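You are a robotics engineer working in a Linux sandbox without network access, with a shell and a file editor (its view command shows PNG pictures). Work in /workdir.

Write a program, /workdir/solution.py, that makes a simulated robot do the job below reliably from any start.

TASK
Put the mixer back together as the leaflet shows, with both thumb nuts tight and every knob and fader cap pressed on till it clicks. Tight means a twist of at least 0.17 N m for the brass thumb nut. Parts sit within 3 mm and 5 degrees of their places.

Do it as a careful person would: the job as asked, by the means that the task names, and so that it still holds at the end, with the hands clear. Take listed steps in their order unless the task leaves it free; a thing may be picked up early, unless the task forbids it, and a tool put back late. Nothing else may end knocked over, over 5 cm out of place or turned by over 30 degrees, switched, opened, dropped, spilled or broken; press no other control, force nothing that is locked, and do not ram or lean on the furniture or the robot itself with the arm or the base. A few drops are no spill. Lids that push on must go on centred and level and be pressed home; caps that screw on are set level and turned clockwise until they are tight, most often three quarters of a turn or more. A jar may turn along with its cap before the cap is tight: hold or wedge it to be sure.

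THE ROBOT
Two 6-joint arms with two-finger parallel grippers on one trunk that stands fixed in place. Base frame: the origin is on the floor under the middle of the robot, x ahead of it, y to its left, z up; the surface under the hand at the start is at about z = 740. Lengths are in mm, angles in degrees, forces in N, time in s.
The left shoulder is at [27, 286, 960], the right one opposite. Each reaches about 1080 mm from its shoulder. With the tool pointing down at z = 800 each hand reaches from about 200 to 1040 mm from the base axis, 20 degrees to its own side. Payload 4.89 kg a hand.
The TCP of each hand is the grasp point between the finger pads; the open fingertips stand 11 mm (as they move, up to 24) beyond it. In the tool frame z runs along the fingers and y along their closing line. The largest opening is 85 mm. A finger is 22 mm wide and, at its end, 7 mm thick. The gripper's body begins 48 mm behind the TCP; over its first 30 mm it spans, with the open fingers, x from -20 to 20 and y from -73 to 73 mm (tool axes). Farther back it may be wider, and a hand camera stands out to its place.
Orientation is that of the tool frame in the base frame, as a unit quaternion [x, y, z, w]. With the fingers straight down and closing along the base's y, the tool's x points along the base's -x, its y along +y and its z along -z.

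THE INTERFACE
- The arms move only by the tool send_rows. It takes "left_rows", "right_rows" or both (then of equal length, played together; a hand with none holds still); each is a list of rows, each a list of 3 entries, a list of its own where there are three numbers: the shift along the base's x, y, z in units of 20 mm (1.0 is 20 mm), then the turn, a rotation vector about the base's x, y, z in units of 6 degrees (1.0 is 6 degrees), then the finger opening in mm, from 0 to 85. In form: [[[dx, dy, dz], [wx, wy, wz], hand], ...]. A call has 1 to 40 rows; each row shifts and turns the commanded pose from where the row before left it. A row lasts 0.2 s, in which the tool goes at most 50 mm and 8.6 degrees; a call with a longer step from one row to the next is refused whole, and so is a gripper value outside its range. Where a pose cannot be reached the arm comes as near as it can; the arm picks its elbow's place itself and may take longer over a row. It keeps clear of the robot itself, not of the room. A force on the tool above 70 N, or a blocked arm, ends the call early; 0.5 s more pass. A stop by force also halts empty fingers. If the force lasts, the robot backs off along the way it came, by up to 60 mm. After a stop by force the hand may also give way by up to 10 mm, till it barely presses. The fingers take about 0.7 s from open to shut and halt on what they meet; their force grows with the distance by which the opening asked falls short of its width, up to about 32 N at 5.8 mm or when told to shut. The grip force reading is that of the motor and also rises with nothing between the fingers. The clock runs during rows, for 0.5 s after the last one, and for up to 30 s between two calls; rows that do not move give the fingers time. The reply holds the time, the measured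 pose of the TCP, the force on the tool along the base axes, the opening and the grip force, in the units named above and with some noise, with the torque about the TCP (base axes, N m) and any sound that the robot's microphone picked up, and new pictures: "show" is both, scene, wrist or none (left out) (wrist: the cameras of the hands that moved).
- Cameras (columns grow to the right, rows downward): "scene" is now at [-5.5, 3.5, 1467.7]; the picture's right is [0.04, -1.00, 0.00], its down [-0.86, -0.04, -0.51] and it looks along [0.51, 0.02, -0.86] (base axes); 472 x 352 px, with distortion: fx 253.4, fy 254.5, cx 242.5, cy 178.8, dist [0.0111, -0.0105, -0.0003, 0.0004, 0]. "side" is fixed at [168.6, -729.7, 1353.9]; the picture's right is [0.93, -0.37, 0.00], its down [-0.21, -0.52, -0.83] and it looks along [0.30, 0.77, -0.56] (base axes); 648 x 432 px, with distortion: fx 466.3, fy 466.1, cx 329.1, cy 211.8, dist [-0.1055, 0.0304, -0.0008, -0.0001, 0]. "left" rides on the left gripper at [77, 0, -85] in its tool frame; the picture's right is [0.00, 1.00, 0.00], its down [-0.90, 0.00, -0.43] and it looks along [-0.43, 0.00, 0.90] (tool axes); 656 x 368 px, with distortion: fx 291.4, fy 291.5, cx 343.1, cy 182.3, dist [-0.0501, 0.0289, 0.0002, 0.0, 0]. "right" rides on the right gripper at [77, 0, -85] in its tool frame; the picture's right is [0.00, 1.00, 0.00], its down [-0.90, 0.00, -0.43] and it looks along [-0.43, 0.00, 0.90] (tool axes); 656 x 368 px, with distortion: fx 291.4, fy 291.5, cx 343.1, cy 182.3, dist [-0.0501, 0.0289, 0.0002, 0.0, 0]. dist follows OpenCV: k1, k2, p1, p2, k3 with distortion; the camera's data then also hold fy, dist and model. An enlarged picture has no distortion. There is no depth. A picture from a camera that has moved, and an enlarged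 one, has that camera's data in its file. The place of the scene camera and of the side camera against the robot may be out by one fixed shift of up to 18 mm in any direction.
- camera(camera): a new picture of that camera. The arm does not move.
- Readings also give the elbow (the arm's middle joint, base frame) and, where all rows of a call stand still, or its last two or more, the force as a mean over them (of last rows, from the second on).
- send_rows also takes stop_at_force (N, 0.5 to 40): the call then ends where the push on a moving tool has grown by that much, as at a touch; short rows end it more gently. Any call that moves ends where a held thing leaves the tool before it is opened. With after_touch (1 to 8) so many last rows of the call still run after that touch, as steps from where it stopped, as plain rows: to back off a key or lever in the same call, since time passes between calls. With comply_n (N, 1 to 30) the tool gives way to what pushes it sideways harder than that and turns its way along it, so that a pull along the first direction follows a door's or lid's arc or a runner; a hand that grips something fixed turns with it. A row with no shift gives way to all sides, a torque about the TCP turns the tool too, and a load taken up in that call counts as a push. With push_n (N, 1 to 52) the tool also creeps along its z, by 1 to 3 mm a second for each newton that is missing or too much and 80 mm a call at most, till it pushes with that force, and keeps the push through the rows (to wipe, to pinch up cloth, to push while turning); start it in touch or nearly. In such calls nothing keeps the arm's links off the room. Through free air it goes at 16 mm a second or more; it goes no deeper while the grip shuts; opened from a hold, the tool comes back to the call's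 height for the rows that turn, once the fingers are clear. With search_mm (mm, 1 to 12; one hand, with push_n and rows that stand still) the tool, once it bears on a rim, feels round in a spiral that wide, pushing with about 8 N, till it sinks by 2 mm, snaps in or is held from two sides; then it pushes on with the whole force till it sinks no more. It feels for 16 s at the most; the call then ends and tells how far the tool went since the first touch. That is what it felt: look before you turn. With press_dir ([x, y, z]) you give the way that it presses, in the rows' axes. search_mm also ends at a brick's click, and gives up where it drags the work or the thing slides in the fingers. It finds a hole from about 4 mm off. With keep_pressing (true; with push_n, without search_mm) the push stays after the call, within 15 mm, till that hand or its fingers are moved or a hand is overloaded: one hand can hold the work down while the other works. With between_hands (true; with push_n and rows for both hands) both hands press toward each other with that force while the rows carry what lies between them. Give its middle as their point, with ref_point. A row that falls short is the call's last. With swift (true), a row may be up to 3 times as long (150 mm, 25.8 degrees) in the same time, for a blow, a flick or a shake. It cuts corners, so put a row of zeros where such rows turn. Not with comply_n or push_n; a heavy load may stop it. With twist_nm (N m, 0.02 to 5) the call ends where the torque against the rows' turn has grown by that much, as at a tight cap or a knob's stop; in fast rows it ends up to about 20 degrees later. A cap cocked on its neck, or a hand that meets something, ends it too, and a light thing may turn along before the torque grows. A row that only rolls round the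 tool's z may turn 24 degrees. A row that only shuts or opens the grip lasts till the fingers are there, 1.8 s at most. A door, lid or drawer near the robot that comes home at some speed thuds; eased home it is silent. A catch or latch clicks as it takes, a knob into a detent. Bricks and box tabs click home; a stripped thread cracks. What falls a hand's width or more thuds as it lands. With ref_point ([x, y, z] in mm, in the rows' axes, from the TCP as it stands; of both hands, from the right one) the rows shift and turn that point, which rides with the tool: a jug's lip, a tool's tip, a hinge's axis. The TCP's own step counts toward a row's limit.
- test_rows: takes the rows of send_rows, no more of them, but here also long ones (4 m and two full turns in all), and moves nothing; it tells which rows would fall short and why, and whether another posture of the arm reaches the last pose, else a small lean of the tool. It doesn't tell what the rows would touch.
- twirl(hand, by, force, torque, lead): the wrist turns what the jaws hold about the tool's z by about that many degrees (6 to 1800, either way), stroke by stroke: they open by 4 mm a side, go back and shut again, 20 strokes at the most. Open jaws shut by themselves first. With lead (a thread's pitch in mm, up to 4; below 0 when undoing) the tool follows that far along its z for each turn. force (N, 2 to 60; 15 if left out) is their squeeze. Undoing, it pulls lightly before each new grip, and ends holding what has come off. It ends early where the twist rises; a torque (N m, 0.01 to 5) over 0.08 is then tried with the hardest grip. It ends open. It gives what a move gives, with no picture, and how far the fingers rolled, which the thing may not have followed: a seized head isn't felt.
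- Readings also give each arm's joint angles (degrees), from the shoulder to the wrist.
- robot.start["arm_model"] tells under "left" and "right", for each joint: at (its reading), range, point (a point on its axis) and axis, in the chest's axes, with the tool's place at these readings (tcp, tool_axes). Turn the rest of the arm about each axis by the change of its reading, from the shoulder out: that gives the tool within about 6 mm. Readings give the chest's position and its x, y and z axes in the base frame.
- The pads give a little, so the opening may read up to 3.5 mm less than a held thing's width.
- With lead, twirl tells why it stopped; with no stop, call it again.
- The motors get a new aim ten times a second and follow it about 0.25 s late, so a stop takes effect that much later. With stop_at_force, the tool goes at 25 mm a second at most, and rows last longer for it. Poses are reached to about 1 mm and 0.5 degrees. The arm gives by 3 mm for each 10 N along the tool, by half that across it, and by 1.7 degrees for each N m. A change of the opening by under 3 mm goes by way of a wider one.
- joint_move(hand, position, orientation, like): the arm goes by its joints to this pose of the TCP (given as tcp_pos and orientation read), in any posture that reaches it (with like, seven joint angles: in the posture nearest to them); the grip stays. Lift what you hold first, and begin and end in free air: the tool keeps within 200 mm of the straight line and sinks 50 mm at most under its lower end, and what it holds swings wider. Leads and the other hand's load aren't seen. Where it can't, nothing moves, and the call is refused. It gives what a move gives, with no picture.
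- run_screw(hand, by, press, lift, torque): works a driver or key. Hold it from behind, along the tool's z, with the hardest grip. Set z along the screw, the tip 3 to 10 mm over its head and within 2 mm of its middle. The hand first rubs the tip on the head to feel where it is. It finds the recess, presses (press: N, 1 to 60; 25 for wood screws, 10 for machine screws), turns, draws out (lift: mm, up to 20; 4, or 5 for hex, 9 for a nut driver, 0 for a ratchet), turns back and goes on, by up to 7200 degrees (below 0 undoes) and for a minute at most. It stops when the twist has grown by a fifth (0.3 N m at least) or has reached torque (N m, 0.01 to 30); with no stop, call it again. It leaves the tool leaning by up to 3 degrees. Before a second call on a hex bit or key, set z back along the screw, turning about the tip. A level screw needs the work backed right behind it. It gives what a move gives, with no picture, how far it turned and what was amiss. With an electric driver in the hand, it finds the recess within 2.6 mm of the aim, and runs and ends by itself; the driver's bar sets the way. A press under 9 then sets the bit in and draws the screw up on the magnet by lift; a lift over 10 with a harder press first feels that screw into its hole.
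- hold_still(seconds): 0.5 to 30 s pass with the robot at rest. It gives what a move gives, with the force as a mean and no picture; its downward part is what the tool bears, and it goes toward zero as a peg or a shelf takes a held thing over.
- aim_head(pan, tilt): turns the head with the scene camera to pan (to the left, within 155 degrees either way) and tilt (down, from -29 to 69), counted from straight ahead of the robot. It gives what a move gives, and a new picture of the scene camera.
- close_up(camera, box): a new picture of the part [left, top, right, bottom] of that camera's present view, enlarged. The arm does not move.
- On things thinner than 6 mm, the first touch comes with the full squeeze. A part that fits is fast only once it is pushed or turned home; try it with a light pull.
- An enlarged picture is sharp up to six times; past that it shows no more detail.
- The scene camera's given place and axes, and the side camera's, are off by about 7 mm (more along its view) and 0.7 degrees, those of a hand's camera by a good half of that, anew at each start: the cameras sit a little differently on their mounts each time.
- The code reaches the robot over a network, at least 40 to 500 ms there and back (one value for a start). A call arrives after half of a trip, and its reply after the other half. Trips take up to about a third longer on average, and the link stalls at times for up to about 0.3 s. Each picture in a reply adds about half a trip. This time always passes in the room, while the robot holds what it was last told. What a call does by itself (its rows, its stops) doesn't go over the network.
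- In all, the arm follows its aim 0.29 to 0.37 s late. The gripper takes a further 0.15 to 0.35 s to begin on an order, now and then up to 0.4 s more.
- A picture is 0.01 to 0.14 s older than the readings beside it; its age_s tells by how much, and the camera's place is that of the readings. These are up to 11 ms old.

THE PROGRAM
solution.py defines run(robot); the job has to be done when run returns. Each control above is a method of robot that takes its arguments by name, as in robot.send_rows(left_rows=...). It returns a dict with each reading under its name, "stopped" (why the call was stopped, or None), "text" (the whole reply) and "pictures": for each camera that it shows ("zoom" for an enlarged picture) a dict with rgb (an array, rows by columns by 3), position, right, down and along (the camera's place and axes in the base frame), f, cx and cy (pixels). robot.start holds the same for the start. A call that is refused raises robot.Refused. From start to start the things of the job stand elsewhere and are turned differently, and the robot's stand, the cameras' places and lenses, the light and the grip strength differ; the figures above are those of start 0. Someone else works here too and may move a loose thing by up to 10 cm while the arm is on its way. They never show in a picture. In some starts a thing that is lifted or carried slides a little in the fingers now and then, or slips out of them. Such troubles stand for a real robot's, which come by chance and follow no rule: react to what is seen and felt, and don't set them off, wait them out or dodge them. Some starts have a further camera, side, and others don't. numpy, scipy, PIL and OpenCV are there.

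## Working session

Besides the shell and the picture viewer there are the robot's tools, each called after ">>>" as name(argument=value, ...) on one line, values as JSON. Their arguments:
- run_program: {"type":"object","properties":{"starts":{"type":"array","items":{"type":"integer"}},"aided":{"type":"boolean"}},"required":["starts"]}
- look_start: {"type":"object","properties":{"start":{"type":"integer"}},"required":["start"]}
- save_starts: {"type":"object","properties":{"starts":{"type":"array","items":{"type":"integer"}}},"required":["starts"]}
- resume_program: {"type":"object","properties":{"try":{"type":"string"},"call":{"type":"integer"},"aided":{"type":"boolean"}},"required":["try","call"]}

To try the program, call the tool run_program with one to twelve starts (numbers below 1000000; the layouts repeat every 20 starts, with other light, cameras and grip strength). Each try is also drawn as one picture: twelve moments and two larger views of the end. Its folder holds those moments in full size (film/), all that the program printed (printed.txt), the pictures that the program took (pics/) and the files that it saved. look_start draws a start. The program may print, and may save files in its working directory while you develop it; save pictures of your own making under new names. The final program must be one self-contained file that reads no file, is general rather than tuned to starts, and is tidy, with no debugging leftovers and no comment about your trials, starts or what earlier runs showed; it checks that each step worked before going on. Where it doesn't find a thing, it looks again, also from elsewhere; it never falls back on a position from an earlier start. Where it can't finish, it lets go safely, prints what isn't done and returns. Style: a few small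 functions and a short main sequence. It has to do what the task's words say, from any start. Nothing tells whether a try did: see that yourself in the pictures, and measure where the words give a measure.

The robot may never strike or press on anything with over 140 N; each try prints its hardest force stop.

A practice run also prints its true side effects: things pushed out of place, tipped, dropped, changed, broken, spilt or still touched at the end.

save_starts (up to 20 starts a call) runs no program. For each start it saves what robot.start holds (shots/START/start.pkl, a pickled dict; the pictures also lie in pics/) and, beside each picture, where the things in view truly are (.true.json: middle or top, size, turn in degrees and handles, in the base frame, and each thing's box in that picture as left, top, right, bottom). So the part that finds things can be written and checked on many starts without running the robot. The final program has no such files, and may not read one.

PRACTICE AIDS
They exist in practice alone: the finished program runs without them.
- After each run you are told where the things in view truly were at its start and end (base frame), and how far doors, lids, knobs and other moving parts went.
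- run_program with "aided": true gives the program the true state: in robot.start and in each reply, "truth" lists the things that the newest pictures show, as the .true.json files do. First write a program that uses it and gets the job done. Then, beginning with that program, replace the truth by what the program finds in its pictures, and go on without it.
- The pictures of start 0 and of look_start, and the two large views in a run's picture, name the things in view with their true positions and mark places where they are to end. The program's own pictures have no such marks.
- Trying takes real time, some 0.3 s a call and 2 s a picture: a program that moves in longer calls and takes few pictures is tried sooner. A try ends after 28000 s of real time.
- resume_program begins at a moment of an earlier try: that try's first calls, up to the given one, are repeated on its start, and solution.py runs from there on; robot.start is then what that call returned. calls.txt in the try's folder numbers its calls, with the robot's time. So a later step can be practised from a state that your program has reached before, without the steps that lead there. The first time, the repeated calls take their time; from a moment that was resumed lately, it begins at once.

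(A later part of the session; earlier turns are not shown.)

```bash
cd /workdir; ls; ls dev; wc -l dev/main.py; ls runs | tail -30
```

```text
__pycache__
dev
pics
runs
shots
solution.py
start0
_x.py
ba1.py
ba2.py
base.py
build.sh
core.py
ctx1.py
e1.py
e2.py
ed.py
geo1.py
geo2.py
inject.py
layouts.json
lib.py
main.py
main_011.py
main_015.py
mont.py
res.py
sheet.py
study.py
sum.py
t1.py
t10.py
t11.py
t12.py
t13.py
t14.py
t15.py
t16.py
t17.py
t18.py
t19.py
t2.py
t20.py
t21.py
t3.py
t4.py
t5.py
t6.py
t7.py
t8.py
t9.py
undef.py
wrap.py
x1.py
1095 dev/main.py
014_start30
014_start32
014_start33
014_start34
014_start35
015_start36
015_start37
015_start38
015_start39
015_start40
015_start41
015_start42
015_start43
015_start44
015_start45
015_start46
015_start51
016_start36
017_start37
017_start40
017_start42
017_start43
017_start47
017_start48
017_start49
017_start50
017_start51
017_start52
017_start53
017_start54
```

```bash
cd /workdir; sed -n 1,420p dev/main.py
```

```text
"""Puts the mixer back together: faceplate, two thumb nuts, twelve knobs, four fader caps.

Poses are 4x4 matrices in the base frame (mm, degrees). The mixer's frame lies on top of
the fitted faceplate, with y from the faders to the knobs. A small part's frame is at the
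middle of its foot, with y along a knob's pointer or a cap's long side.
"""
from collections import namedtuple
from contextlib import suppress
from itertools import combinations_with_replacement, product
from operator import itemgetter

import cv2
import numpy as np
from numpy.linalg import inv, norm
from scipy.optimize import least_squares
from scipy.spatial.transform import Rotation
from scipy.special import expit

# The mixer and its parts, in the mixer's frame.
COLUMNS = (-57.0, -19.0, 19.0, 57.0)
ROWS = {"red": 76.5, "blue": 43.5, "green": 10.5}
FADERS = (("white", -65.0), ("orange", -72.7), ("orange", -59.2), ("white", -68.8))
SEATS = ([("brass", 0.0, -110.5), ("brass", 0.0, 110.5)]
         + [(colour, x, y) for colour, y in ROWS.items() for x in COLUMNS]
         + [(colour, x, y) for x, (colour, y) in zip(COLUMNS, FADERS)])
HOLES = np.array([(x, y, 0.0) for _, x, y in SEATS[:14]])
PADS = np.array([(-72.4 + 38.13 * i, -82.9 + 46.55 * j, 0.0) for j in range(5) for i in range(4)])
CASE, BOARD_DEPTH, CASE_HEIGHT = (192, 260), 14.8, 47.0
BRIDGE = (0.0, -23.5, 11.0)
Kind = namedtuple("Kind", "name width length height stripe area")
NUT = Kind("thumb nut", 25.0, 25.0, 14.0, 0.0, (330, 900))
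KNOB = Kind("knob", 17.0, 17.0, 18.0, 5.9, (170, 650))
CAP = Kind("fader cap", 13.0, 24.0, 16.4, 11.0, (200, 850))
KINDS = {"brass": NUT, "red": KNOB, "blue": KNOB, "green": KNOB, "orange": CAP, "white": CAP}
HUES = {"brass": (46, 19, 0.36), "orange": (23, 12, 0.36),  # hue, its spread, least saturation
        "red": (-2, 13, 0.24), "green": (130, 40, 0.22), "blue": (218, 25, 0.24)}
STRICT, LOOSE = 0.17, -0.12  # margins of saturation
POINTER_OFFSET = 3.9
TIGHT, THREAD = 0.25, 2170.0

# The bench and the robot.
BENCH = 740.0
TRAVEL = 107.0
PAD = 15.0
WRIST = (0.0, 0.0, -242.0)
FINGERTIP = 23.5
REACH = (275.0, 905.0)
STRETCHES = ((-170, 20), (-170, -290), (20, -290), (200, -290), (200, 20), (20, 250))
STAY_SHUT = [[[0, 0, 0], [0, 0, 0], 0]]


class Stuck(Exception):
    """A step that did not work."""


def check(condition, trouble):
    if not condition:
        raise Stuck(trouble)


# ---------------------------------------------------------------- geometry

def pose(xyz=(0, 0, 0), yaw=0.0, pitch=0.0, roll=0.0):
    T = np.eye(4)
    T[:3, :3] = Rotation.from_euler("ZYX", [yaw, pitch, roll], degrees=True).as_matrix()
    T[:3, 3] = xyz
    return T


DOWN = pose(pitch=180)
CAMERA = pose((77, 0, -85), pitch=-25.55) @ pose(yaw=90)


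def angles(T):
    return Rotation.from_matrix(T[:3, :3]).as_euler("ZYX", degrees=True)


def put(T, points):
    points = np.asarray(points, float)
    return points @ T[:3, :points.shape[-1]].T + T[:3, 3]


def wrap(angle, period=360.0):
    return (angle + period / 2) % period - period / 2


def raised(T, dz):
    return pose((0, 0, dz)) @ T


def tool(xyz, yaw=0.0, lean=0.0):
    """Fingers down at xyz, or leaning away from the camera's side."""
    return pose(xyz, yaw, -lean) @ DOWN


def pinch(xyz, yaw=0.0, lean=0.0):
    """The tool's pose with the ends of its pads round xyz."""
    return tool(xyz, yaw, lean) @ pose((0, 0, -PAD))


def corners(T, sx, sy, height=0.0):
    return put(T, list(product((-sx / 2, sx / 2), (-sy / 2, sy / 2), (0, height))))


def circle(radius):
    turns = np.radians(np.arange(0, 360, 10))
    return radius * np.c_[np.cos(turns), np.sin(turns)]


def oblong(sx, sy, y=0.0):
    return corners(pose((0, y, 0)), sx, sy)[::2, :2]


def level(outline, z):
    return np.c_[outline, np.full(len(outline), z)]


# A part's layers (outline, from, to), the marks on its foot and top, and the pitch and roll that it can rest at.
Shape = namedtuple("Shape", "layers foot top rests")
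RESTS = ((0, 0), (180, 0), (90, 0))
SHAPES = {NUT: Shape([(circle(7), 0, 4), (circle(12), 5.2, 14)], circle(3), circle(3), (*RESTS, (45, 0))),
          KNOB: Shape([(circle(8.4), 0, 3.2), (circle(7.7), 3.2, 17.6)], circle(4.2), oblong(1.2, 5.9, 3.9), RESTS),
          CAP: Shape([(oblong(12.6, 23.2), 0, 15.7)], oblong(2, 7.5), oblong(11, 1.2), (*RESTS, (0, 90)))}


def hull(kind, T):
    """Points that span a part at T."""
    return put(T, np.vstack([level(outline, z) for outline, *ends in SHAPES[kind].layers for z in ends]))


def resting(kind, T):
    """The pose of a part turned as T, with its middle over the origin and its lowest point at z = 0."""
    T = pose(-put(T, (0, 0, kind.height / 2))) @ T
    return raised(T, -hull(kind, T)[:, 2].min())


# ---------------------------------------------------------------- pictures

class View:
    """A picture with its camera; fix corrects the camera's given pose."""

    def __init__(self, picture, fix=np.eye(4)):
        self.rgb, self.f = picture["rgb"], picture["f"]
        self.centre = np.array([picture["cx"], picture["cy"]])
        self.size = np.array(self.rgb.shape[1::-1])
        self.dist = picture.get("dist", (0, 0))
        self.given = pose(picture["position"])
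        axes = np.array([picture[axis] for axis in ("right", "down", "along")]).T
        self.given[:3, :3] = Rotation.from_matrix(axes).as_matrix()
        self.T = self.given @ fix

    def pixel(self, points, camera=None):
        q = put(inv(self.T if camera is None else camera), points)
        xy = q[..., :2] / np.maximum(q[..., 2:], 1e-3)
        r2 = np.minimum((xy ** 2).sum(-1, keepdims=True), 2.0)
        return xy * (1 + self.dist[0] * r2 + self.dist[1] * r2 ** 2) * self.f + self.centre

    def nearer(self, point, height):
        """Where the line of sight to the point passes that much higher."""
        return point + (self.T[:3, 3] - point) * height / (self.T[2, 3] - point[2])

    def flat(self, T, sx, sy, step, layer=None):
        """The plane z = 0 of T as seen from above: its colours (or a layer), where it is seen, and coordinates."""
        axes = [np.arange(-round(s / 2 / step), round(s / 2 / step) + 1) * step for s in (sx, sy)]
        grid = np.stack(np.meshgrid(*axes), -1)
        uv = self.pixel(put(T, grid)).astype(np.float32)
        source = (self.rgb if layer is None else layer).astype(np.float32)
        image = cv2.remap(source, uv, None, cv2.INTER_CUBIC, borderMode=cv2.BORDER_REPLICATE)
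        seen = ((uv > 0) & (uv < self.size - 1)).all(-1)
        return np.maximum(image, 0), seen, grid

    def balanced(self):
        """The picture scaled so that its plain surfaces are grey, of brightness 1."""
        image = blur(self.rgb.astype(np.float32), 0.8)
        plain = (np.ptp(image, axis=-1) < 0.35 * image.max(-1)) & (image.max(-1) > 35)
        return image / (np.median(image[plain], axis=0) if plain.any() else 128)

    def mask(self, colour, margin=0.0):
        """Where the picture has that colour, by that margin."""
        image = self.balanced()
        hue, saturation, value = cv2.split(cv2.cvtColor(image, cv2.COLOR_RGB2HSV))
        if colour == "white":
            blue = image[..., 2]
            around = morph(morph(blue, cv2.MORPH_CLOSE, 9), cv2.MORPH_OPEN, 55)
            return (saturation < 0.17) & (blue > (1.3 + margin) * around)
        middle, spread, least = HUES[colour]
        glint = (value > 1.7) & (colour == "brass") & (margin > 0)
        tinted = (abs(wrap(hue - middle)) < spread) & (saturation > least + margin)
        return glint | tinted & (value > 0.12 + min(margin, 0))


def blur(image, sigma):
    return cv2.GaussianBlur(image, (0, 0), sigma)


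def morph(image, operation, width, height=None):
    kernel = cv2.getStructuringElement(cv2.MORPH_RECT, (int(width) | 1, int(height or width) | 1))
    return cv2.morphologyEx(image.astype(np.float32), operation, kernel)


def blobs(mask, grid, gap):
    """Middle, area, sides and turn of each patch of a mask, bridging gaps of that size."""
    step = grid[0, 1, 0] - grid[0, 0, 0]
    mask = morph(morph(mask, cv2.MORPH_CLOSE, gap / step), cv2.MORPH_OPEN, gap / step)
    for contour in cv2.findContours(mask.astype(np.uint8), cv2.RETR_EXTERNAL, cv2.CHAIN_APPROX_SIMPLE)[0]:
        outline = (cv2.convexHull(contour) * step + grid[0, 0]).astype(np.float32)
        moments, (_, sides, turn) = cv2.moments(outline), cv2.minAreaRect(outline)
        if moments["m00"] > 0:
            middle = np.array([moments["m10"], moments["m01"], 0]) / moments["m00"]
            yield middle, moments["m00"], sorted(sides), turn + 90 * (sides[0] > sides[1])


def board_score(image, step):
    """High on the board's yellow pads, low on its blue ones."""
    yellow = np.log(image[..., 0] + 15) - np.log(image[..., 2] + 15)
    return blur(yellow, 1.5 / step) - blur(yellow, 3 / step)


def plate_score(image, step):
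    """High in the middle of the faceplate's holes."""
    n = int(7 / step)
    r = np.hypot(*np.mgrid[-n:n + 1, -n:n + 1]) * step - 4.6
    ring = r * np.exp(-0.5 * (r / 0.8) ** 2)
    ring = np.where(ring > 0, ring / ring[ring > 0].sum(), -ring / ring[ring < 0].sum())
    red, green, _ = cv2.split(cv2.blur(image, (3 * n, 3 * n)))
    return cv2.filter2D(np.log(image[..., :2].mean(-1) + 10), -1, ring.astype(np.float32)) * (red > 0.8 * green)


Pattern = namedtuple("Pattern", "score marks against least")
BOARD = Pattern(board_score, PADS, PADS + (0, 15.5, 0), 0.04)
PLATE = Pattern(plate_score, HOLES, HOLES[2:] + (19, 16.5, 0), 0.1)


def align(view, pattern, T, spread, turns):
    """The pose, within spread of T and at one of the turns, at which the pattern shows best."""
    image, seen, grid = view.flat(T, 2 * spread + 280, 2 * spread + 280, 1.0)
    score = blur(np.clip(pattern.score(image, 1.0) * seen / pattern.least, -2, 2), 1.0)
    best, n = (-np.inf, T), 2 * spread + 1
    for turn in turns:
        total = 0
        for points, sign in ((pattern.marks, 1), (pattern.against, -0.5)):
            for x, y, _ in np.round(put(pose(yaw=turn), points) + 140).astype(int):
                total = total + sign * score[y:y + n, x:x + n]
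        if total.max() > best[0]:
            y, x = np.unravel_index(total.argmax(), total.shape)
            best = total.max(), T @ pose((x - spread, y - spread, 0), turn)
    return best[1]


def marks(view, pattern, T):
    """Pairs of a mark and its pixel, for the marks that show near their places."""
    step, n, found = 0.3, 12, []
    image, seen, grid = view.flat(T, 170, 250, step)
    score = pattern.score(image, step) * morph(seen, cv2.MORPH_ERODE, 10 / step)
    for mark in pattern.marks:
        x, y = np.round((mark[:2] - grid[0, 0]) / step).astype(int) - n
        patch = score[y:y + 2 * n + 1, x:x + 2 * n + 1]
        i, j = np.unravel_index(patch.argmax(), patch.shape)
        if 0 < min(i, j) and max(i, j) < 2 * n and patch[i, j] > pattern.least:
            triples = patch[i, j - 1:j + 2], patch[i - 1:i + 2, j]
            fine = [(a - c) / min(2 * (a - 2 * b + c), -1e-9) for a, b, c in triples]
            found.append(np.r_[mark, view.pixel(put(T, grid[y + i, x + j] + step * np.array(fine)))])
    return np.reshape(found, (-1, 5))


def fit(sights, T, tilt=False, camera=False):
    """The pose, and the camera's correction, that explain the marks; None if too few agree."""
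    def unpack(x):
        return T @ pose(x[:3], *x[3:6]), pose(x[6:9], *x[9:])

    def errors(x):
        P, fix = unpack(x)
        misses = [view.pixel(put(P, m[:, :3]), view.given @ fix if camera else None) - m[:, 3:] for view, m in sights]
        return np.r_[np.concatenate(misses).ravel(), x * stiffness]

    stiffness = np.r_[[0.005] * 4, [0.02 if tilt else 100] * 2, [0.05] * 3, [0.3] * 3]
    result = least_squares(errors, np.zeros(12), loss="soft_l1", f_scale=0.5)
    result = least_squares(errors, result.x, loss="cauchy", f_scale=0.5)
    agreeing = (norm(result.fun[:-12].reshape(-1, 2), axis=1) < 2).sum()
    return unpack(result.x) if agreeing >= 7 * len(sights) else (None, None)


def locate(view, pattern, T, spread, turns):
    """The pattern's pose in one picture, or None; the later rounds start from the right plane."""
    T = align(view, pattern, T, spread, turns)
    for _ in range(3):
        if T is not None:
            T = fit([(view, marks(view, pattern, T))], T, tilt=True)[0]
    return T


def stripe_model(kind, points, x=0.0, y=0.0, turn=0.0):
    """How much of each point the stripe of a part at that pose covers, and which points to judge it by."""
    u, v, _ = np.moveaxis(put(inv(pose((x, y, 0), turn)), points), -1, 0)
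    along, across = (v - POINTER_OFFSET, u) if kind is KNOB else (u, v)
    cover = expit((kind.stripe / 2 - abs(along)) / 0.15) * expit((0.6 - abs(across)) / 0.15)
    return cover, (abs(across) < 1.7) & (abs(along) < kind.stripe / 2 + (1.1 if kind is KNOB else 0.6)) & (v < 5.9)


def find_stripe(view, colour, T, spread, turns):
    """The pose of a knob or cap near T, from the stripe on its top."""
    kind, step, size = KINDS[colour], 0.2, 2 * spread + 20
    top = T @ pose((0, 0, kind.height))
    image, seen, grid = view.flat(top, size, size, step)
    light = np.log(blur(image, 1) + 6)
    shade = light.min(-1) - 0.7 * light[..., ("red", "green", "blue").index(colour)] if kind is KNOB else -light.max(-1)
    thin = morph(shade, cv2.MORPH_TOPHAT, 3 / step) * seen
    own = view.flat(top, size, size, step, view.mask(colour, LOOSE))[0] if kind is KNOB else seen
    likely = cv2.blur(morph(own, cv2.MORPH_CLOSE, 2.5 / step), (45, 45)) ** 3 * (norm(grid, axis=-1) < spread)
    local, best = np.stack(np.meshgrid(*[np.arange(-40, 41) * step] * 2), -1), (0.0, None)
    for turn in turns:
        cover, near = stripe_model(kind, local, turn=turn)
        kernel = near * (cover - cover[near].mean())
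        score = cv2.filter2D(np.minimum(thin, 0.6), -1, (kernel / (kernel * cover).sum()).astype(np.float32)) * likely
        if score.max() > best[0]:
            best = score.max(), (*grid.reshape(-1, 2)[score.argmax()], turn)
    if best[0] < (0.24 if colour == "white" else 0.1):
        return None
    near = stripe_model(kind, grid, *best[1])[1]
    errors = lambda x: x[3] * stripe_model(kind, grid[near], *x[:3])[0] + x[4] - thin[near]
    result = least_squares(errors, (*best[1], best[0], 0), x_scale=(1, 1, 20, 1, 1))
    if np.std(result.fun) > 0.7 * np.std(thin[near]):
        return None
    return T @ pose((*result.x[:2], 0), result.x[2])


def find_patches(view, colour, T, size, step, margin=0.0):
    """Poses on the plane of T where a patch has the colour and size of such a part."""
    kind = KINDS[colour]
    plane = T @ pose((0, 0, 15 if colour == "white" else 9.5))
    mask, seen, grid = view.flat(plane, size, size, step, view.mask(colour, margin))
    inside = morph(seen, cv2.MORPH_ERODE, kind.width / step)
    for middle, area, (short, long), _ in blobs(seen & (mask > 0.5), grid, 3.0):
        x, y = ((middle[:2] - grid[0, 0]) / step).astype(int)
        if kind.area[0] < area < kind.area[1] and short > 0.8 * kind.width and long < 45 and inside[y, x]:
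            if kind is not NUT or area < 0.88 * short * long:
                yield T @ pose(middle)


def measure(view, colour, T, spread=5.0):
    """The exact pose of a part that should be near T, or None."""
    if KINDS[colour] is not NUT:
        return find_stripe(view, colour, T, spread, range(-30, 31, 10))
    patches = (P for margin in (0.0, STRICT) for P in find_patches(view, colour, T, 70, 0.2, margin))
    return next((P for P in patches if norm((P - T)[:3, 3]) < spread), None)


def is_part(view, colour, T):
    """Whether the top has the part's colour and, on a nut, its hole."""
    kind = KINDS[colour]
    top = T @ pose((0, 0, kind.height))
    if kind is not NUT:
        return view.flat(top, 9, 0.7 * kind.length, 0.5, view.mask(colour))[0].mean() > 0.6
    image, _, grid = view.flat(top, 24, 24, 0.5)
    shade, radius = blur(image.mean(-1), 2), norm(grid, axis=-1)
    brass = view.flat(top, 24, 24, 0.5, view.mask(colour) | view.mask(colour, STRICT))[0]
    ring = abs(radius - 7) < 1
    return brass[ring].mean() > 0.85 and shade[radius < 4].min() < 0.75 * np.percentile(shade[ring], 20)


def find_parts(view, table):
    """The colours and poses of the parts that stand on the table in a picture."""
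    for (colour, kind), margin in product(KINDS.items(), (STRICT, 0.0)):
        for T in find_patches(view, colour, table, 600, 0.75, margin):
            if kind is not NUT:
                T = find_stripe(view, colour, T, kind.length / 5, range(0, 360, 12))
            if T is not None and is_part(view, colour, T):
                yield colour, T


def find_lumps(view, colour, plane, known):
    """Points on the plane behind small patches of that colour, leaving out the known balls."""
    for margin in (STRICT, 0.0):
        mask = view.mask(colour, margin).astype(np.uint8)
        for ball in known:
            radius = (ball[3] + 3) * view.f / norm(ball[:3] - view.T[:3, 3])
            cv2.circle(mask, view.pixel(ball[:3]).astype(int).tolist(), int(radius), 0, -1)
        mask, seen, grid = view.flat(plane, 600, 600, 0.75, mask)
        for middle, area, (short, long), _ in blobs(seen & (mask > 0.5), grid, 3.0):
            if short > 10 and area > 120 and long < 42:
                yield put(plane, middle)


def edges(image, faint):
    """The direction of the edges at each point, as a doubled angle, fading out where they are faint."""
    dy, dx = np.gradient(blur(image, 1.2), axis=(0, 1))
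    doubled = np.atleast_3d((dx + 1j * dy) ** 2).sum(-1)
    doubled /= abs(doubled) + faint ** 2
    return np.dstack([doubled.real, doubled.imag]).astype(np.float32)


def sketch(kind, T, eye, size, step):
    """A drawing of a part at T, as it shows from the eye on the plane z = 0."""
    layers, foot, top, _ = SHAPES[kind]
    height, faces = put(inv(T), eye)[2], []
    for outline, low, high in layers[::1 if height > 0 else -1]:
        faces += [np.r_[level(outline, low), level(outline, high)], level(outline, np.clip(height, low, high))]
    mark = level(top, layers[-1][2]) if height > 0 else level(foot, 0)
    image = np.zeros((round(size / step) + 1,) * 2, np.float32)
    for shade, face in (*enumerate(faces, 1), (30, mark)):
        points = put(T, face)
        points = eye[:2] + (points[:, :2] - eye[:2]) * eye[2] / (eye[2] - points[:, 2:])
        cv2.fillConvexPoly(image, cv2.convexHull(np.int32((points + size / 2) / step * 16)), shade, shift=4)
    return image


def match_part(views, kind, floor):
    """The resting pose near the floor's origin at which a part's edges fit all the pictures, or None."""
    step, size, spread, plane = 0.4, 44, 12, raised(floor, 9)
    images = [view.flat(plane, size + 2 * spread, size + 2 * spread, step, blur(view.rgb, 1))[0] for view in views]
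    fields, best = [edges(np.log(image + 10), 0.02) for image in images], (None, 0.45)
    for (pitch, roll), yaw in product(SHAPES[kind].rests, range(0, 360, 6)):
        T, score = resting(kind, pose((0, 0, 0), yaw, pitch, roll)), 0
        for view, field in zip(views, fields):
            model = edges(sketch(kind, raised(T, -9), put(inv(plane), view.T[:3, 3]), size, step), 0.1)
            score += cv2.matchTemplate(field, model, cv2.TM_CCORR) / norm(model, axis=-1).sum() / len(views)
        y, x = np.array(np.unravel_index(score.argmax(), score.shape)) * step - spread
        best = max(best, (floor @ pose((x, y, 0)) @ T, score.max()), key=itemgetter(1))
    return best[0]
```

```bash
cd /workdir; sed -n 420,760p dev/main.py
```

```text
def find_cards(view, table):
    """Points where, going away from the robot, a long cream edge begins: the foot of a standing card."""
    image, seen, grid = view.flat(table, 600, 600, 2.0, view.balanced())
    red, blue = (blur(np.log(image[..., i] + 0.08), 0.8) for i in (0, 2))
    cream = morph(3 * red - 2 * blue, cv2.MORPH_DILATE, 3, 1)
    begins = (cream - np.roll(cream, 5, axis=1) > 0.17) & (np.roll(red - blue, -2, axis=1) > 0.04)
    edge = morph(begins * morph(seen, cv2.MORPH_ERODE, 15, 1), cv2.MORPH_OPEN, 1, 19)
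    return put(table, grid[::3, ::2][edge[::3, ::2] > 0])


# ---------------------------------------------------------------- the hands

class Hand:
    """One arm with its gripper and camera, and the mixer's pose as that arm measures it."""

    def __init__(self, robot, side):
        start = robot.start
        self.robot, self.side = robot, side
        self.shoulder = np.add(start["chest position"], start["arm_model"][side]["point"][0])
        self.lens = View(start["pictures"][side])
        self.fix, self.mixer, self.opening, self.held = np.eye(4), None, 85.0, None
        self.read(start)

    def read(self, reply):
        self.T = pose(reply[self.side + "_tcp_pos"])
        self.T[:3, :3] = Rotation.from_quat(reply[self.side + "_orientation"]).as_matrix()
        self.width = reply[self.side + "_gripper_width"]
        if self.width < 6 or self.opening > 0:
            self.held = None
        return reply

    @property
    def table(self):
        return self.mixer[2, 3] - CASE_HEIGHT

    def send(self, rows, **options):
        return self.read(self.robot.send_rows(**{self.side + "_rows": rows}, **options))

    def move(self, *goals, step=45.0, **options):
        """Goes through the poses in straight lines; only a move that feels for a touch may be stopped."""
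        states = [np.r_[T[:3, 3], angles(T @ DOWN)] for T in (self.T, *goals)]
        path = [states[0]]
        for a, b in zip(states, states[1:]):
            n = int(max(norm((b - a)[:3]) / step, abs(b - a)[3:].sum() / 8.4)) + 1
            path.extend(np.linspace(a, b, n + 1)[1:])
        path = np.array(path)
        turns = Rotation.from_euler("ZYX", path[:, 3:], degrees=True)
        turns = (turns[1:] * turns[:-1].inv()).as_rotvec(degrees=True) / 6
        rows = [[d.tolist(), w.tolist(), self.opening] for d, w in zip(np.diff(path[:, :3], axis=0) / 20, turns)]
        for i in range(0, len(rows), 40):
            empty = self.held is None
            reply = self.send(rows[i:i + 40], **options)
            check(empty or self.held is not None, "it has slipped out of the fingers")
            if reply["stopped"]:
                check(options, reply["stopped"])
                break
        return reply

    def grip(self, opening):
        self.opening = float(opening)
        return self.send([[[0, 0, 0], [0, 0, 0], self.opening]])

    def let_go(self, opening, height=0.0):
        """Lowers what the hand holds till it stands, its frame at that height over the table, and opens."""
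        if self.held is not None:
            drop = (self.T @ self.held)[2, 3] - self.table - height + 2
            self.move(raised(self.T, -drop), step=3, stop_at_force=4)
        self.grip(opening)

    def settle(self, goal):
        for _ in range(4):
            self.move(goal)
            if norm((self.T - goal)[:2, 3]) < 0.6:
                break

    def travel(self, goal, step=45.0):
        """Up, across and to the goal, staying in front of the cards except to reach in or out."""
        height, limit = self.table + TRAVEL, self.mixer[0, 3] + 110
        up, over = (raised(T, max(0, height - T[2, 3])) for T in (self.T, goal))
        out, back = (pose((min(0, limit - T[0, 3]), 0, 0)) @ T for T in (up, over))
        near = norm((up - over)[:2, 3]) < 30 and norm((up - over)[:3, :3]) < 0.5
        return self.move(up, *(() if near else (out, back)), over, step=step)

    def park(self):
        aside = self.shoulder + (360, np.copysign(180, self.shoulder[1]), 160)
        if norm(self.T[:3, 3] - aside) > 20:
            if self.mixer is not None:
                self.travel(tool((min(self.T[0, 3], self.mixer[0, 3]), self.T[1, 3], max(self.T[2, 3], 950))))
            self.move(tool(aside))

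    def reaches(self, T):
        wrist = put(T, WRIST) - self.shoulder
        other = wrist + (0, 2 * self.shoulder[1], 0)
        yaw = np.degrees(np.arctan2(-T[0, 1], T[1, 1]))
        return (norm(wrist) < REACH[1] and min(norm(wrist[:2]), norm(other[:2]) - 100) > REACH[0]
                and abs(yaw) <= 120 and abs(yaw - np.degrees(np.arctan2(wrist[1], wrist[0]))) < 145)

    def viewpoint(self, target, distance, yaw=0.0, lean=0.0):
        """The reachable pose most like the one asked for, from which the camera sees the target."""
        options = product(range(-90, 91, 15), range(-35, 46, 5))
        for y, l in sorted(options, key=lambda o: abs(o[0] - yaw) + 3 * abs(o[1] - lean)):
            T = tool((0, 0, 0), y, l)
            T[:3, 3] = target - put(T @ CAMERA, np.array([0, -0.12, 1]) * distance)
            if self.reaches(T):
                return T
        return None

    def look(self, points):
        """An enlarged picture of what lies between the points."""
        uv = self.lens.pixel(points, self.T @ CAMERA @ self.fix)
        box = np.r_[np.clip(uv.min(0), 0, self.lens.size - 20), np.clip(uv.max(0), 20, self.lens.size)]
        return View(self.robot.close_up(camera=self.side, box=box.astype(int).tolist())["pictures"]["zoom"], self.fix)

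    def look_from(self, T, size, distance, yaw=0.0, lean=0.0):
        """A picture of the area of that size round T, or None if the arm cannot get it."""
        place = self.viewpoint(T[:3, 3], distance, yaw, lean)
        if place is None:
            return None
        self.opening = 85.0
        self.travel(place)
        self.grip(85)
        return self.look(corners(T, *size))

    def inspect(self, colour, T, spread=5.0):
        """The exact pose of a small part that should be near T, close under the hand."""
        found = measure(self.look(corners(T, 30 + 2 * spread, 30 + 2 * spread, 18)), colour, T, spread)
        check(found is not None, "it is not where it should be")
        return found


# ---------------------------------------------------------------- the mixer and its faceplate

def spot_mixer(robot):
    """The mixer's rough pose, give or take half a turn, from the head camera."""
    plane = pose((700, 0, BENCH + CASE_HEIGHT - BOARD_DEPTH))
    for pan, tilt in ((None, None), (0, 50), (30, 50), (-30, 50), (0, 35)):
        reply = robot.camera(camera="scene") if pan is None else robot.aim_head(pan=pan, tilt=tilt)
        view = View(reply["pictures"]["scene"])
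        green, seen, grid = view.flat(plane, 1100, 1400, 2.0, view.mask("green"))
        for middle, area, (short, long), turn in blobs(seen & (green > 0.5), grid, 18):
            if 130 < short < 200 and 190 < long < 280 and area > 0.8 * short * long:
                return plane @ pose(middle + (0, 0, BOARD_DEPTH), turn)
    raise Stuck("the mixer is not in sight")


def measure_mixer(hand, mixer):
    """Measures the mixer's pose, and how the hand's camera sits, on the pads of the open board."""
    hand.mixer, sights = mixer, []
    board = raised(mixer, -BOARD_DEPTH)
    for viewpoint in ((330, 0, 15), (260, 75, 5), (280, 0, -25), (260, -75, 5), (260, 30, 25), (260, -30, -10)):
        view = hand.look_from(board, (170, 220) if sights else (230, 290), *viewpoint)
        turns = (0,) if sights else np.r_[-9:10:1.5, 171:190:1.5]
        found = locate(view, BOARD, board, 16 if sights else 45, turns) if view else None
        if found is not None:
            board = pose((*found[:2, 3], board[2, 3]), angles(found)[0])
            sights.append((view, marks(view, BOARD, found)))
        if len(sights) >= 4:
            fitted, fix = fit(sights, board, camera=True)
            if fitted is not None:
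                hand.mixer, hand.fix = raised(fitted, BOARD_DEPTH), fix
                return
    raise Stuck("the mixer's board could not be measured")


def reaches_seats(hand):
    return all(hand.reaches(tool(put(hand.mixer, (x, y, TRAVEL - CASE_HEIGHT)))) for _, x, y in SEATS)


def pull_closer(hand):
    """Slides the mixer toward the robot by its near stud, as far as needed and allowed."""
    limit = hand.mixer[0, 3] - 43
    for _ in range(3):
        if reaches_seats(hand) or hand.mixer[0, 3] < limit + 8:
            break
        around = pinch(min(put(hand.mixer, HOLES[:2]), key=itemgetter(0)) + (0, 0, 10), 90)
        hand.opening = 20.0
        hand.travel(around)
        hand.move(around, stop_at_force=10)
        hand.grip(0)
        with suppress(Stuck):
            hand.move(pose((limit - hand.mixer[0, 3], 0, 0)) @ hand.T, step=4)
        hand.grip(20)
        measure_mixer(hand, pose(((hand.T - around)[0, 3], 0, 0)) @ hand.mixer)


def spot_plate(hand, xy):
    """The likeliest pose of the faceplate near a place, flat or sloping, and how many of its holes show."""
    area = pose((*xy, hand.table + 3))
    view, best = hand.look_from(area, (360, 400), 420), (area, 0)
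    for height, slope in [(0, 0), *product((30, 15, 45, 60), (-18, 18, 0))] if view else ():
        T = locate(view, PLATE, area @ pose((0, 0, height), roll=slope), 130, np.arange(0, 360, 2.0))
        for plate in () if T is None else (T, T @ pose((0, 2 * ROWS["blue"], 0), 180)):
            best = max(best, (plate, len(marks(view, PLATE, plate))), key=itemgetter(1))
        if best[1] == len(HOLES):
            break
    return best


def find_plate(hand):
    """Looks for the loose faceplate round the mixer, leaning against it and on it."""
    for offset in ((0, 230), (0, 60), (0, 330), (100, 200), (-120, 200), (-100, 0), (0, -200)):
        plate, holes = spot_plate(hand, hand.mixer[:2, 3] + offset)
        if 0 < holes < len(HOLES):
            plate, holes = spot_plate(hand, plate[:2, 3])
        if holes >= len(HOLES) - 1:
            return plate
    raise Stuck("the faceplate is not in sight")


def see_plate(hand, plate):
    """The exact pose of the faceplate, which should be near the one given."""
    plate = locate(hand.look(corners(plate, 150, 235)), PLATE, plate, 16, range(-12, 13, 2))
    check(plate is not None, "the faceplate is not where it should be")
    return plate


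def take_plate(hand):
    """Grips the faceplate by its meter bridge."""
    plate = find_plate(hand)
    turn = min((0, 180), key=lambda t: max(abs(wrap(angles(T)[0] + t)) for T in (plate, hand.mixer)))
    grasp = pinch(BRIDGE, turn)
    hand.opening = 40.0
    hand.travel(raised(plate @ grasp, 50))
    plate = see_plate(hand, plate)
    hand.move(raised(plate @ grasp, 25))
    hand.move(plate @ grasp, stop_at_force=10)
    hand.grip(0)
    check(12 < hand.width < 20, "the fingers missed the meter bridge")
    hand.held = inv(grasp)


def carry_plate(hand, goal):
    """Lifts the held faceplate, turns it clear of the cards and brings it over the goal."""
    start, height = hand.T @ hand.held, hand.mixer[2, 3] + 40
    turning = (hand.mixer[0, 3] - 60, hand.mixer[1, 3], height)
    route = (raised(start, max(45, height - start[2, 3])), pose(turning, angles(start)[0]),
             pose(turning, angles(goal)[0]), raised(goal, height - goal[2, 3]))
    hand.move(*(T @ inv(hand.held) for T in route), step=20)


def lay_plate(hand):
    """Lowers the held faceplate over the shafts and studs and lets it go."""
    hand.held = inv(hand.T) @ see_plate(hand, hand.T @ hand.held)
    above, flat = (raised(hand.mixer, dz) @ inv(hand.held) for dz in (17, -1.5))
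    hand.settle(above)
    for force in (5, 10):
        if hand.T[2, 3] > flat[2, 3] + 3.5:
            hand.move(flat, step=3, stop_at_force=force)
    check(hand.T[2, 3] < flat[2, 3] + 3.5, "the faceplate rests on the shafts")
    hand.grip(40)
    hand.travel(hand.T)
    check(norm((see_plate(hand, hand.mixer) - hand.mixer)[:3, 3]) < 3, "the faceplate lies askew")


def fit_plate(bench):
    """Puts the faceplate on; after a mishap it lays the plate back, measures anew and begins again."""
    hand, origin = bench.left, None
    for _ in range(6):
        try:
            take_plate(bench.use(hand))
            origin = hand.T @ hand.held if origin is None else origin
            carry_plate(hand, hand.mixer)
            return lay_plate(hand)
        except Stuck as trouble:
            print("The faceplate:", trouble)
        if hand.held is not None:
            carry_plate(hand, origin)
            hand.let_go(40)
            for other in (bench.right, hand):
                measure_mixer(bench.use(other), other.mixer)
        hand.grip(40)
    raise Stuck("the faceplate does not go on")


# ---------------------------------------------------------------- the small parts

class Part:
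    def __init__(self, colour, T):
        self.colour, self.kind, self.T = colour, KINDS[colour], T

    @property
    def ball(self):
        return np.r_[put(self.T, (0, 0, 0.55 * self.kind.height)), self.kind.length / 2]


def stands(T):
    return T[2, 2] > 0.9


class Bench:
    """What is known to lie round the mixer, and which hand is at work."""

    def __init__(self, robot):
        self.left, self.right = Hand(robot, "left"), Hand(robot, "right")
        self.parts, self.fitted, self.spots, self.cards = [], [], [], np.zeros((0, 3))

    @property
    def mixer(self):
        return self.right.mixer

    def use(self, hand):
        (self.left if hand is self.right else self.right).park()
        return hand

    def watcher(self, point, distance):
        return self.use(self.right if self.right.viewpoint(point, distance) is not None else self.left)

    def floor(self, hand, xy):
        """The place on the table, or on the faceplate, where a part at xy would rest."""
        return np.r_[xy[:2], hand.table + CASE_HEIGHT * self.on_mixer(np.r_[xy[:2], 0], 0)]

    def on_mixer(self, point, margin):
        return (abs(put(inv(self.mixer), point)[:2]) < np.array(CASE) / 2 + margin).all()

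    def on_card(self, point):
        return ((abs(self.cards[:, 1] - point[1]) < 8) & (self.cards[:, 0] < point[0] + 4)).any()

    def scan(self, xy, yaw=0.0, lean=-15.0):
        """A picture of one stretch of the table, or None, and that stretch; it notes the cards in it."""
        hand = self.watcher(np.r_[xy, self.right.table], 400)
        table = pose((*xy, hand.table))
        view = hand.look_from(table @ pose(yaw=yaw), (240, 400), 400, yaw, lean)
        for foot in find_cards(view, table) if view else ():
            if foot[0] > self.mixer[0, 3] + 130 and not self.on_mixer(view.nearer(foot, CASE_HEIGHT), 12):
                self.cards = np.vstack([self.cards, foot])
        return view, table

    def survey(self):
        """Notes the parts that stand round the mixer, and the spots among them."""
        for offset in STRETCHES:
            view, table = self.scan(self.mixer[:2, 3] + offset)
            for colour, T in find_parts(view, table) if view else ():
                self.parts = [p for p in self.parts if norm((p.T - T)[:2, 3]) > 14] + [Part(colour, T)]
        self.parts = [p for p in self.parts if not self.on_card(p.T[:3, 3]) and not self.on_mixer(p.T[:3, 3], 5)]
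        self.spots = [(a.T + b.T)[:2, 3] / 2 for a, b in combinations_with_replacement(self.parts, 2)]

    def examine(self, colour, xy):
        """Looks at a spot from four sides and notes the part that lies there, whichever way up."""
        hand = self.watcher(self.floor(self.right, xy), 240)
```

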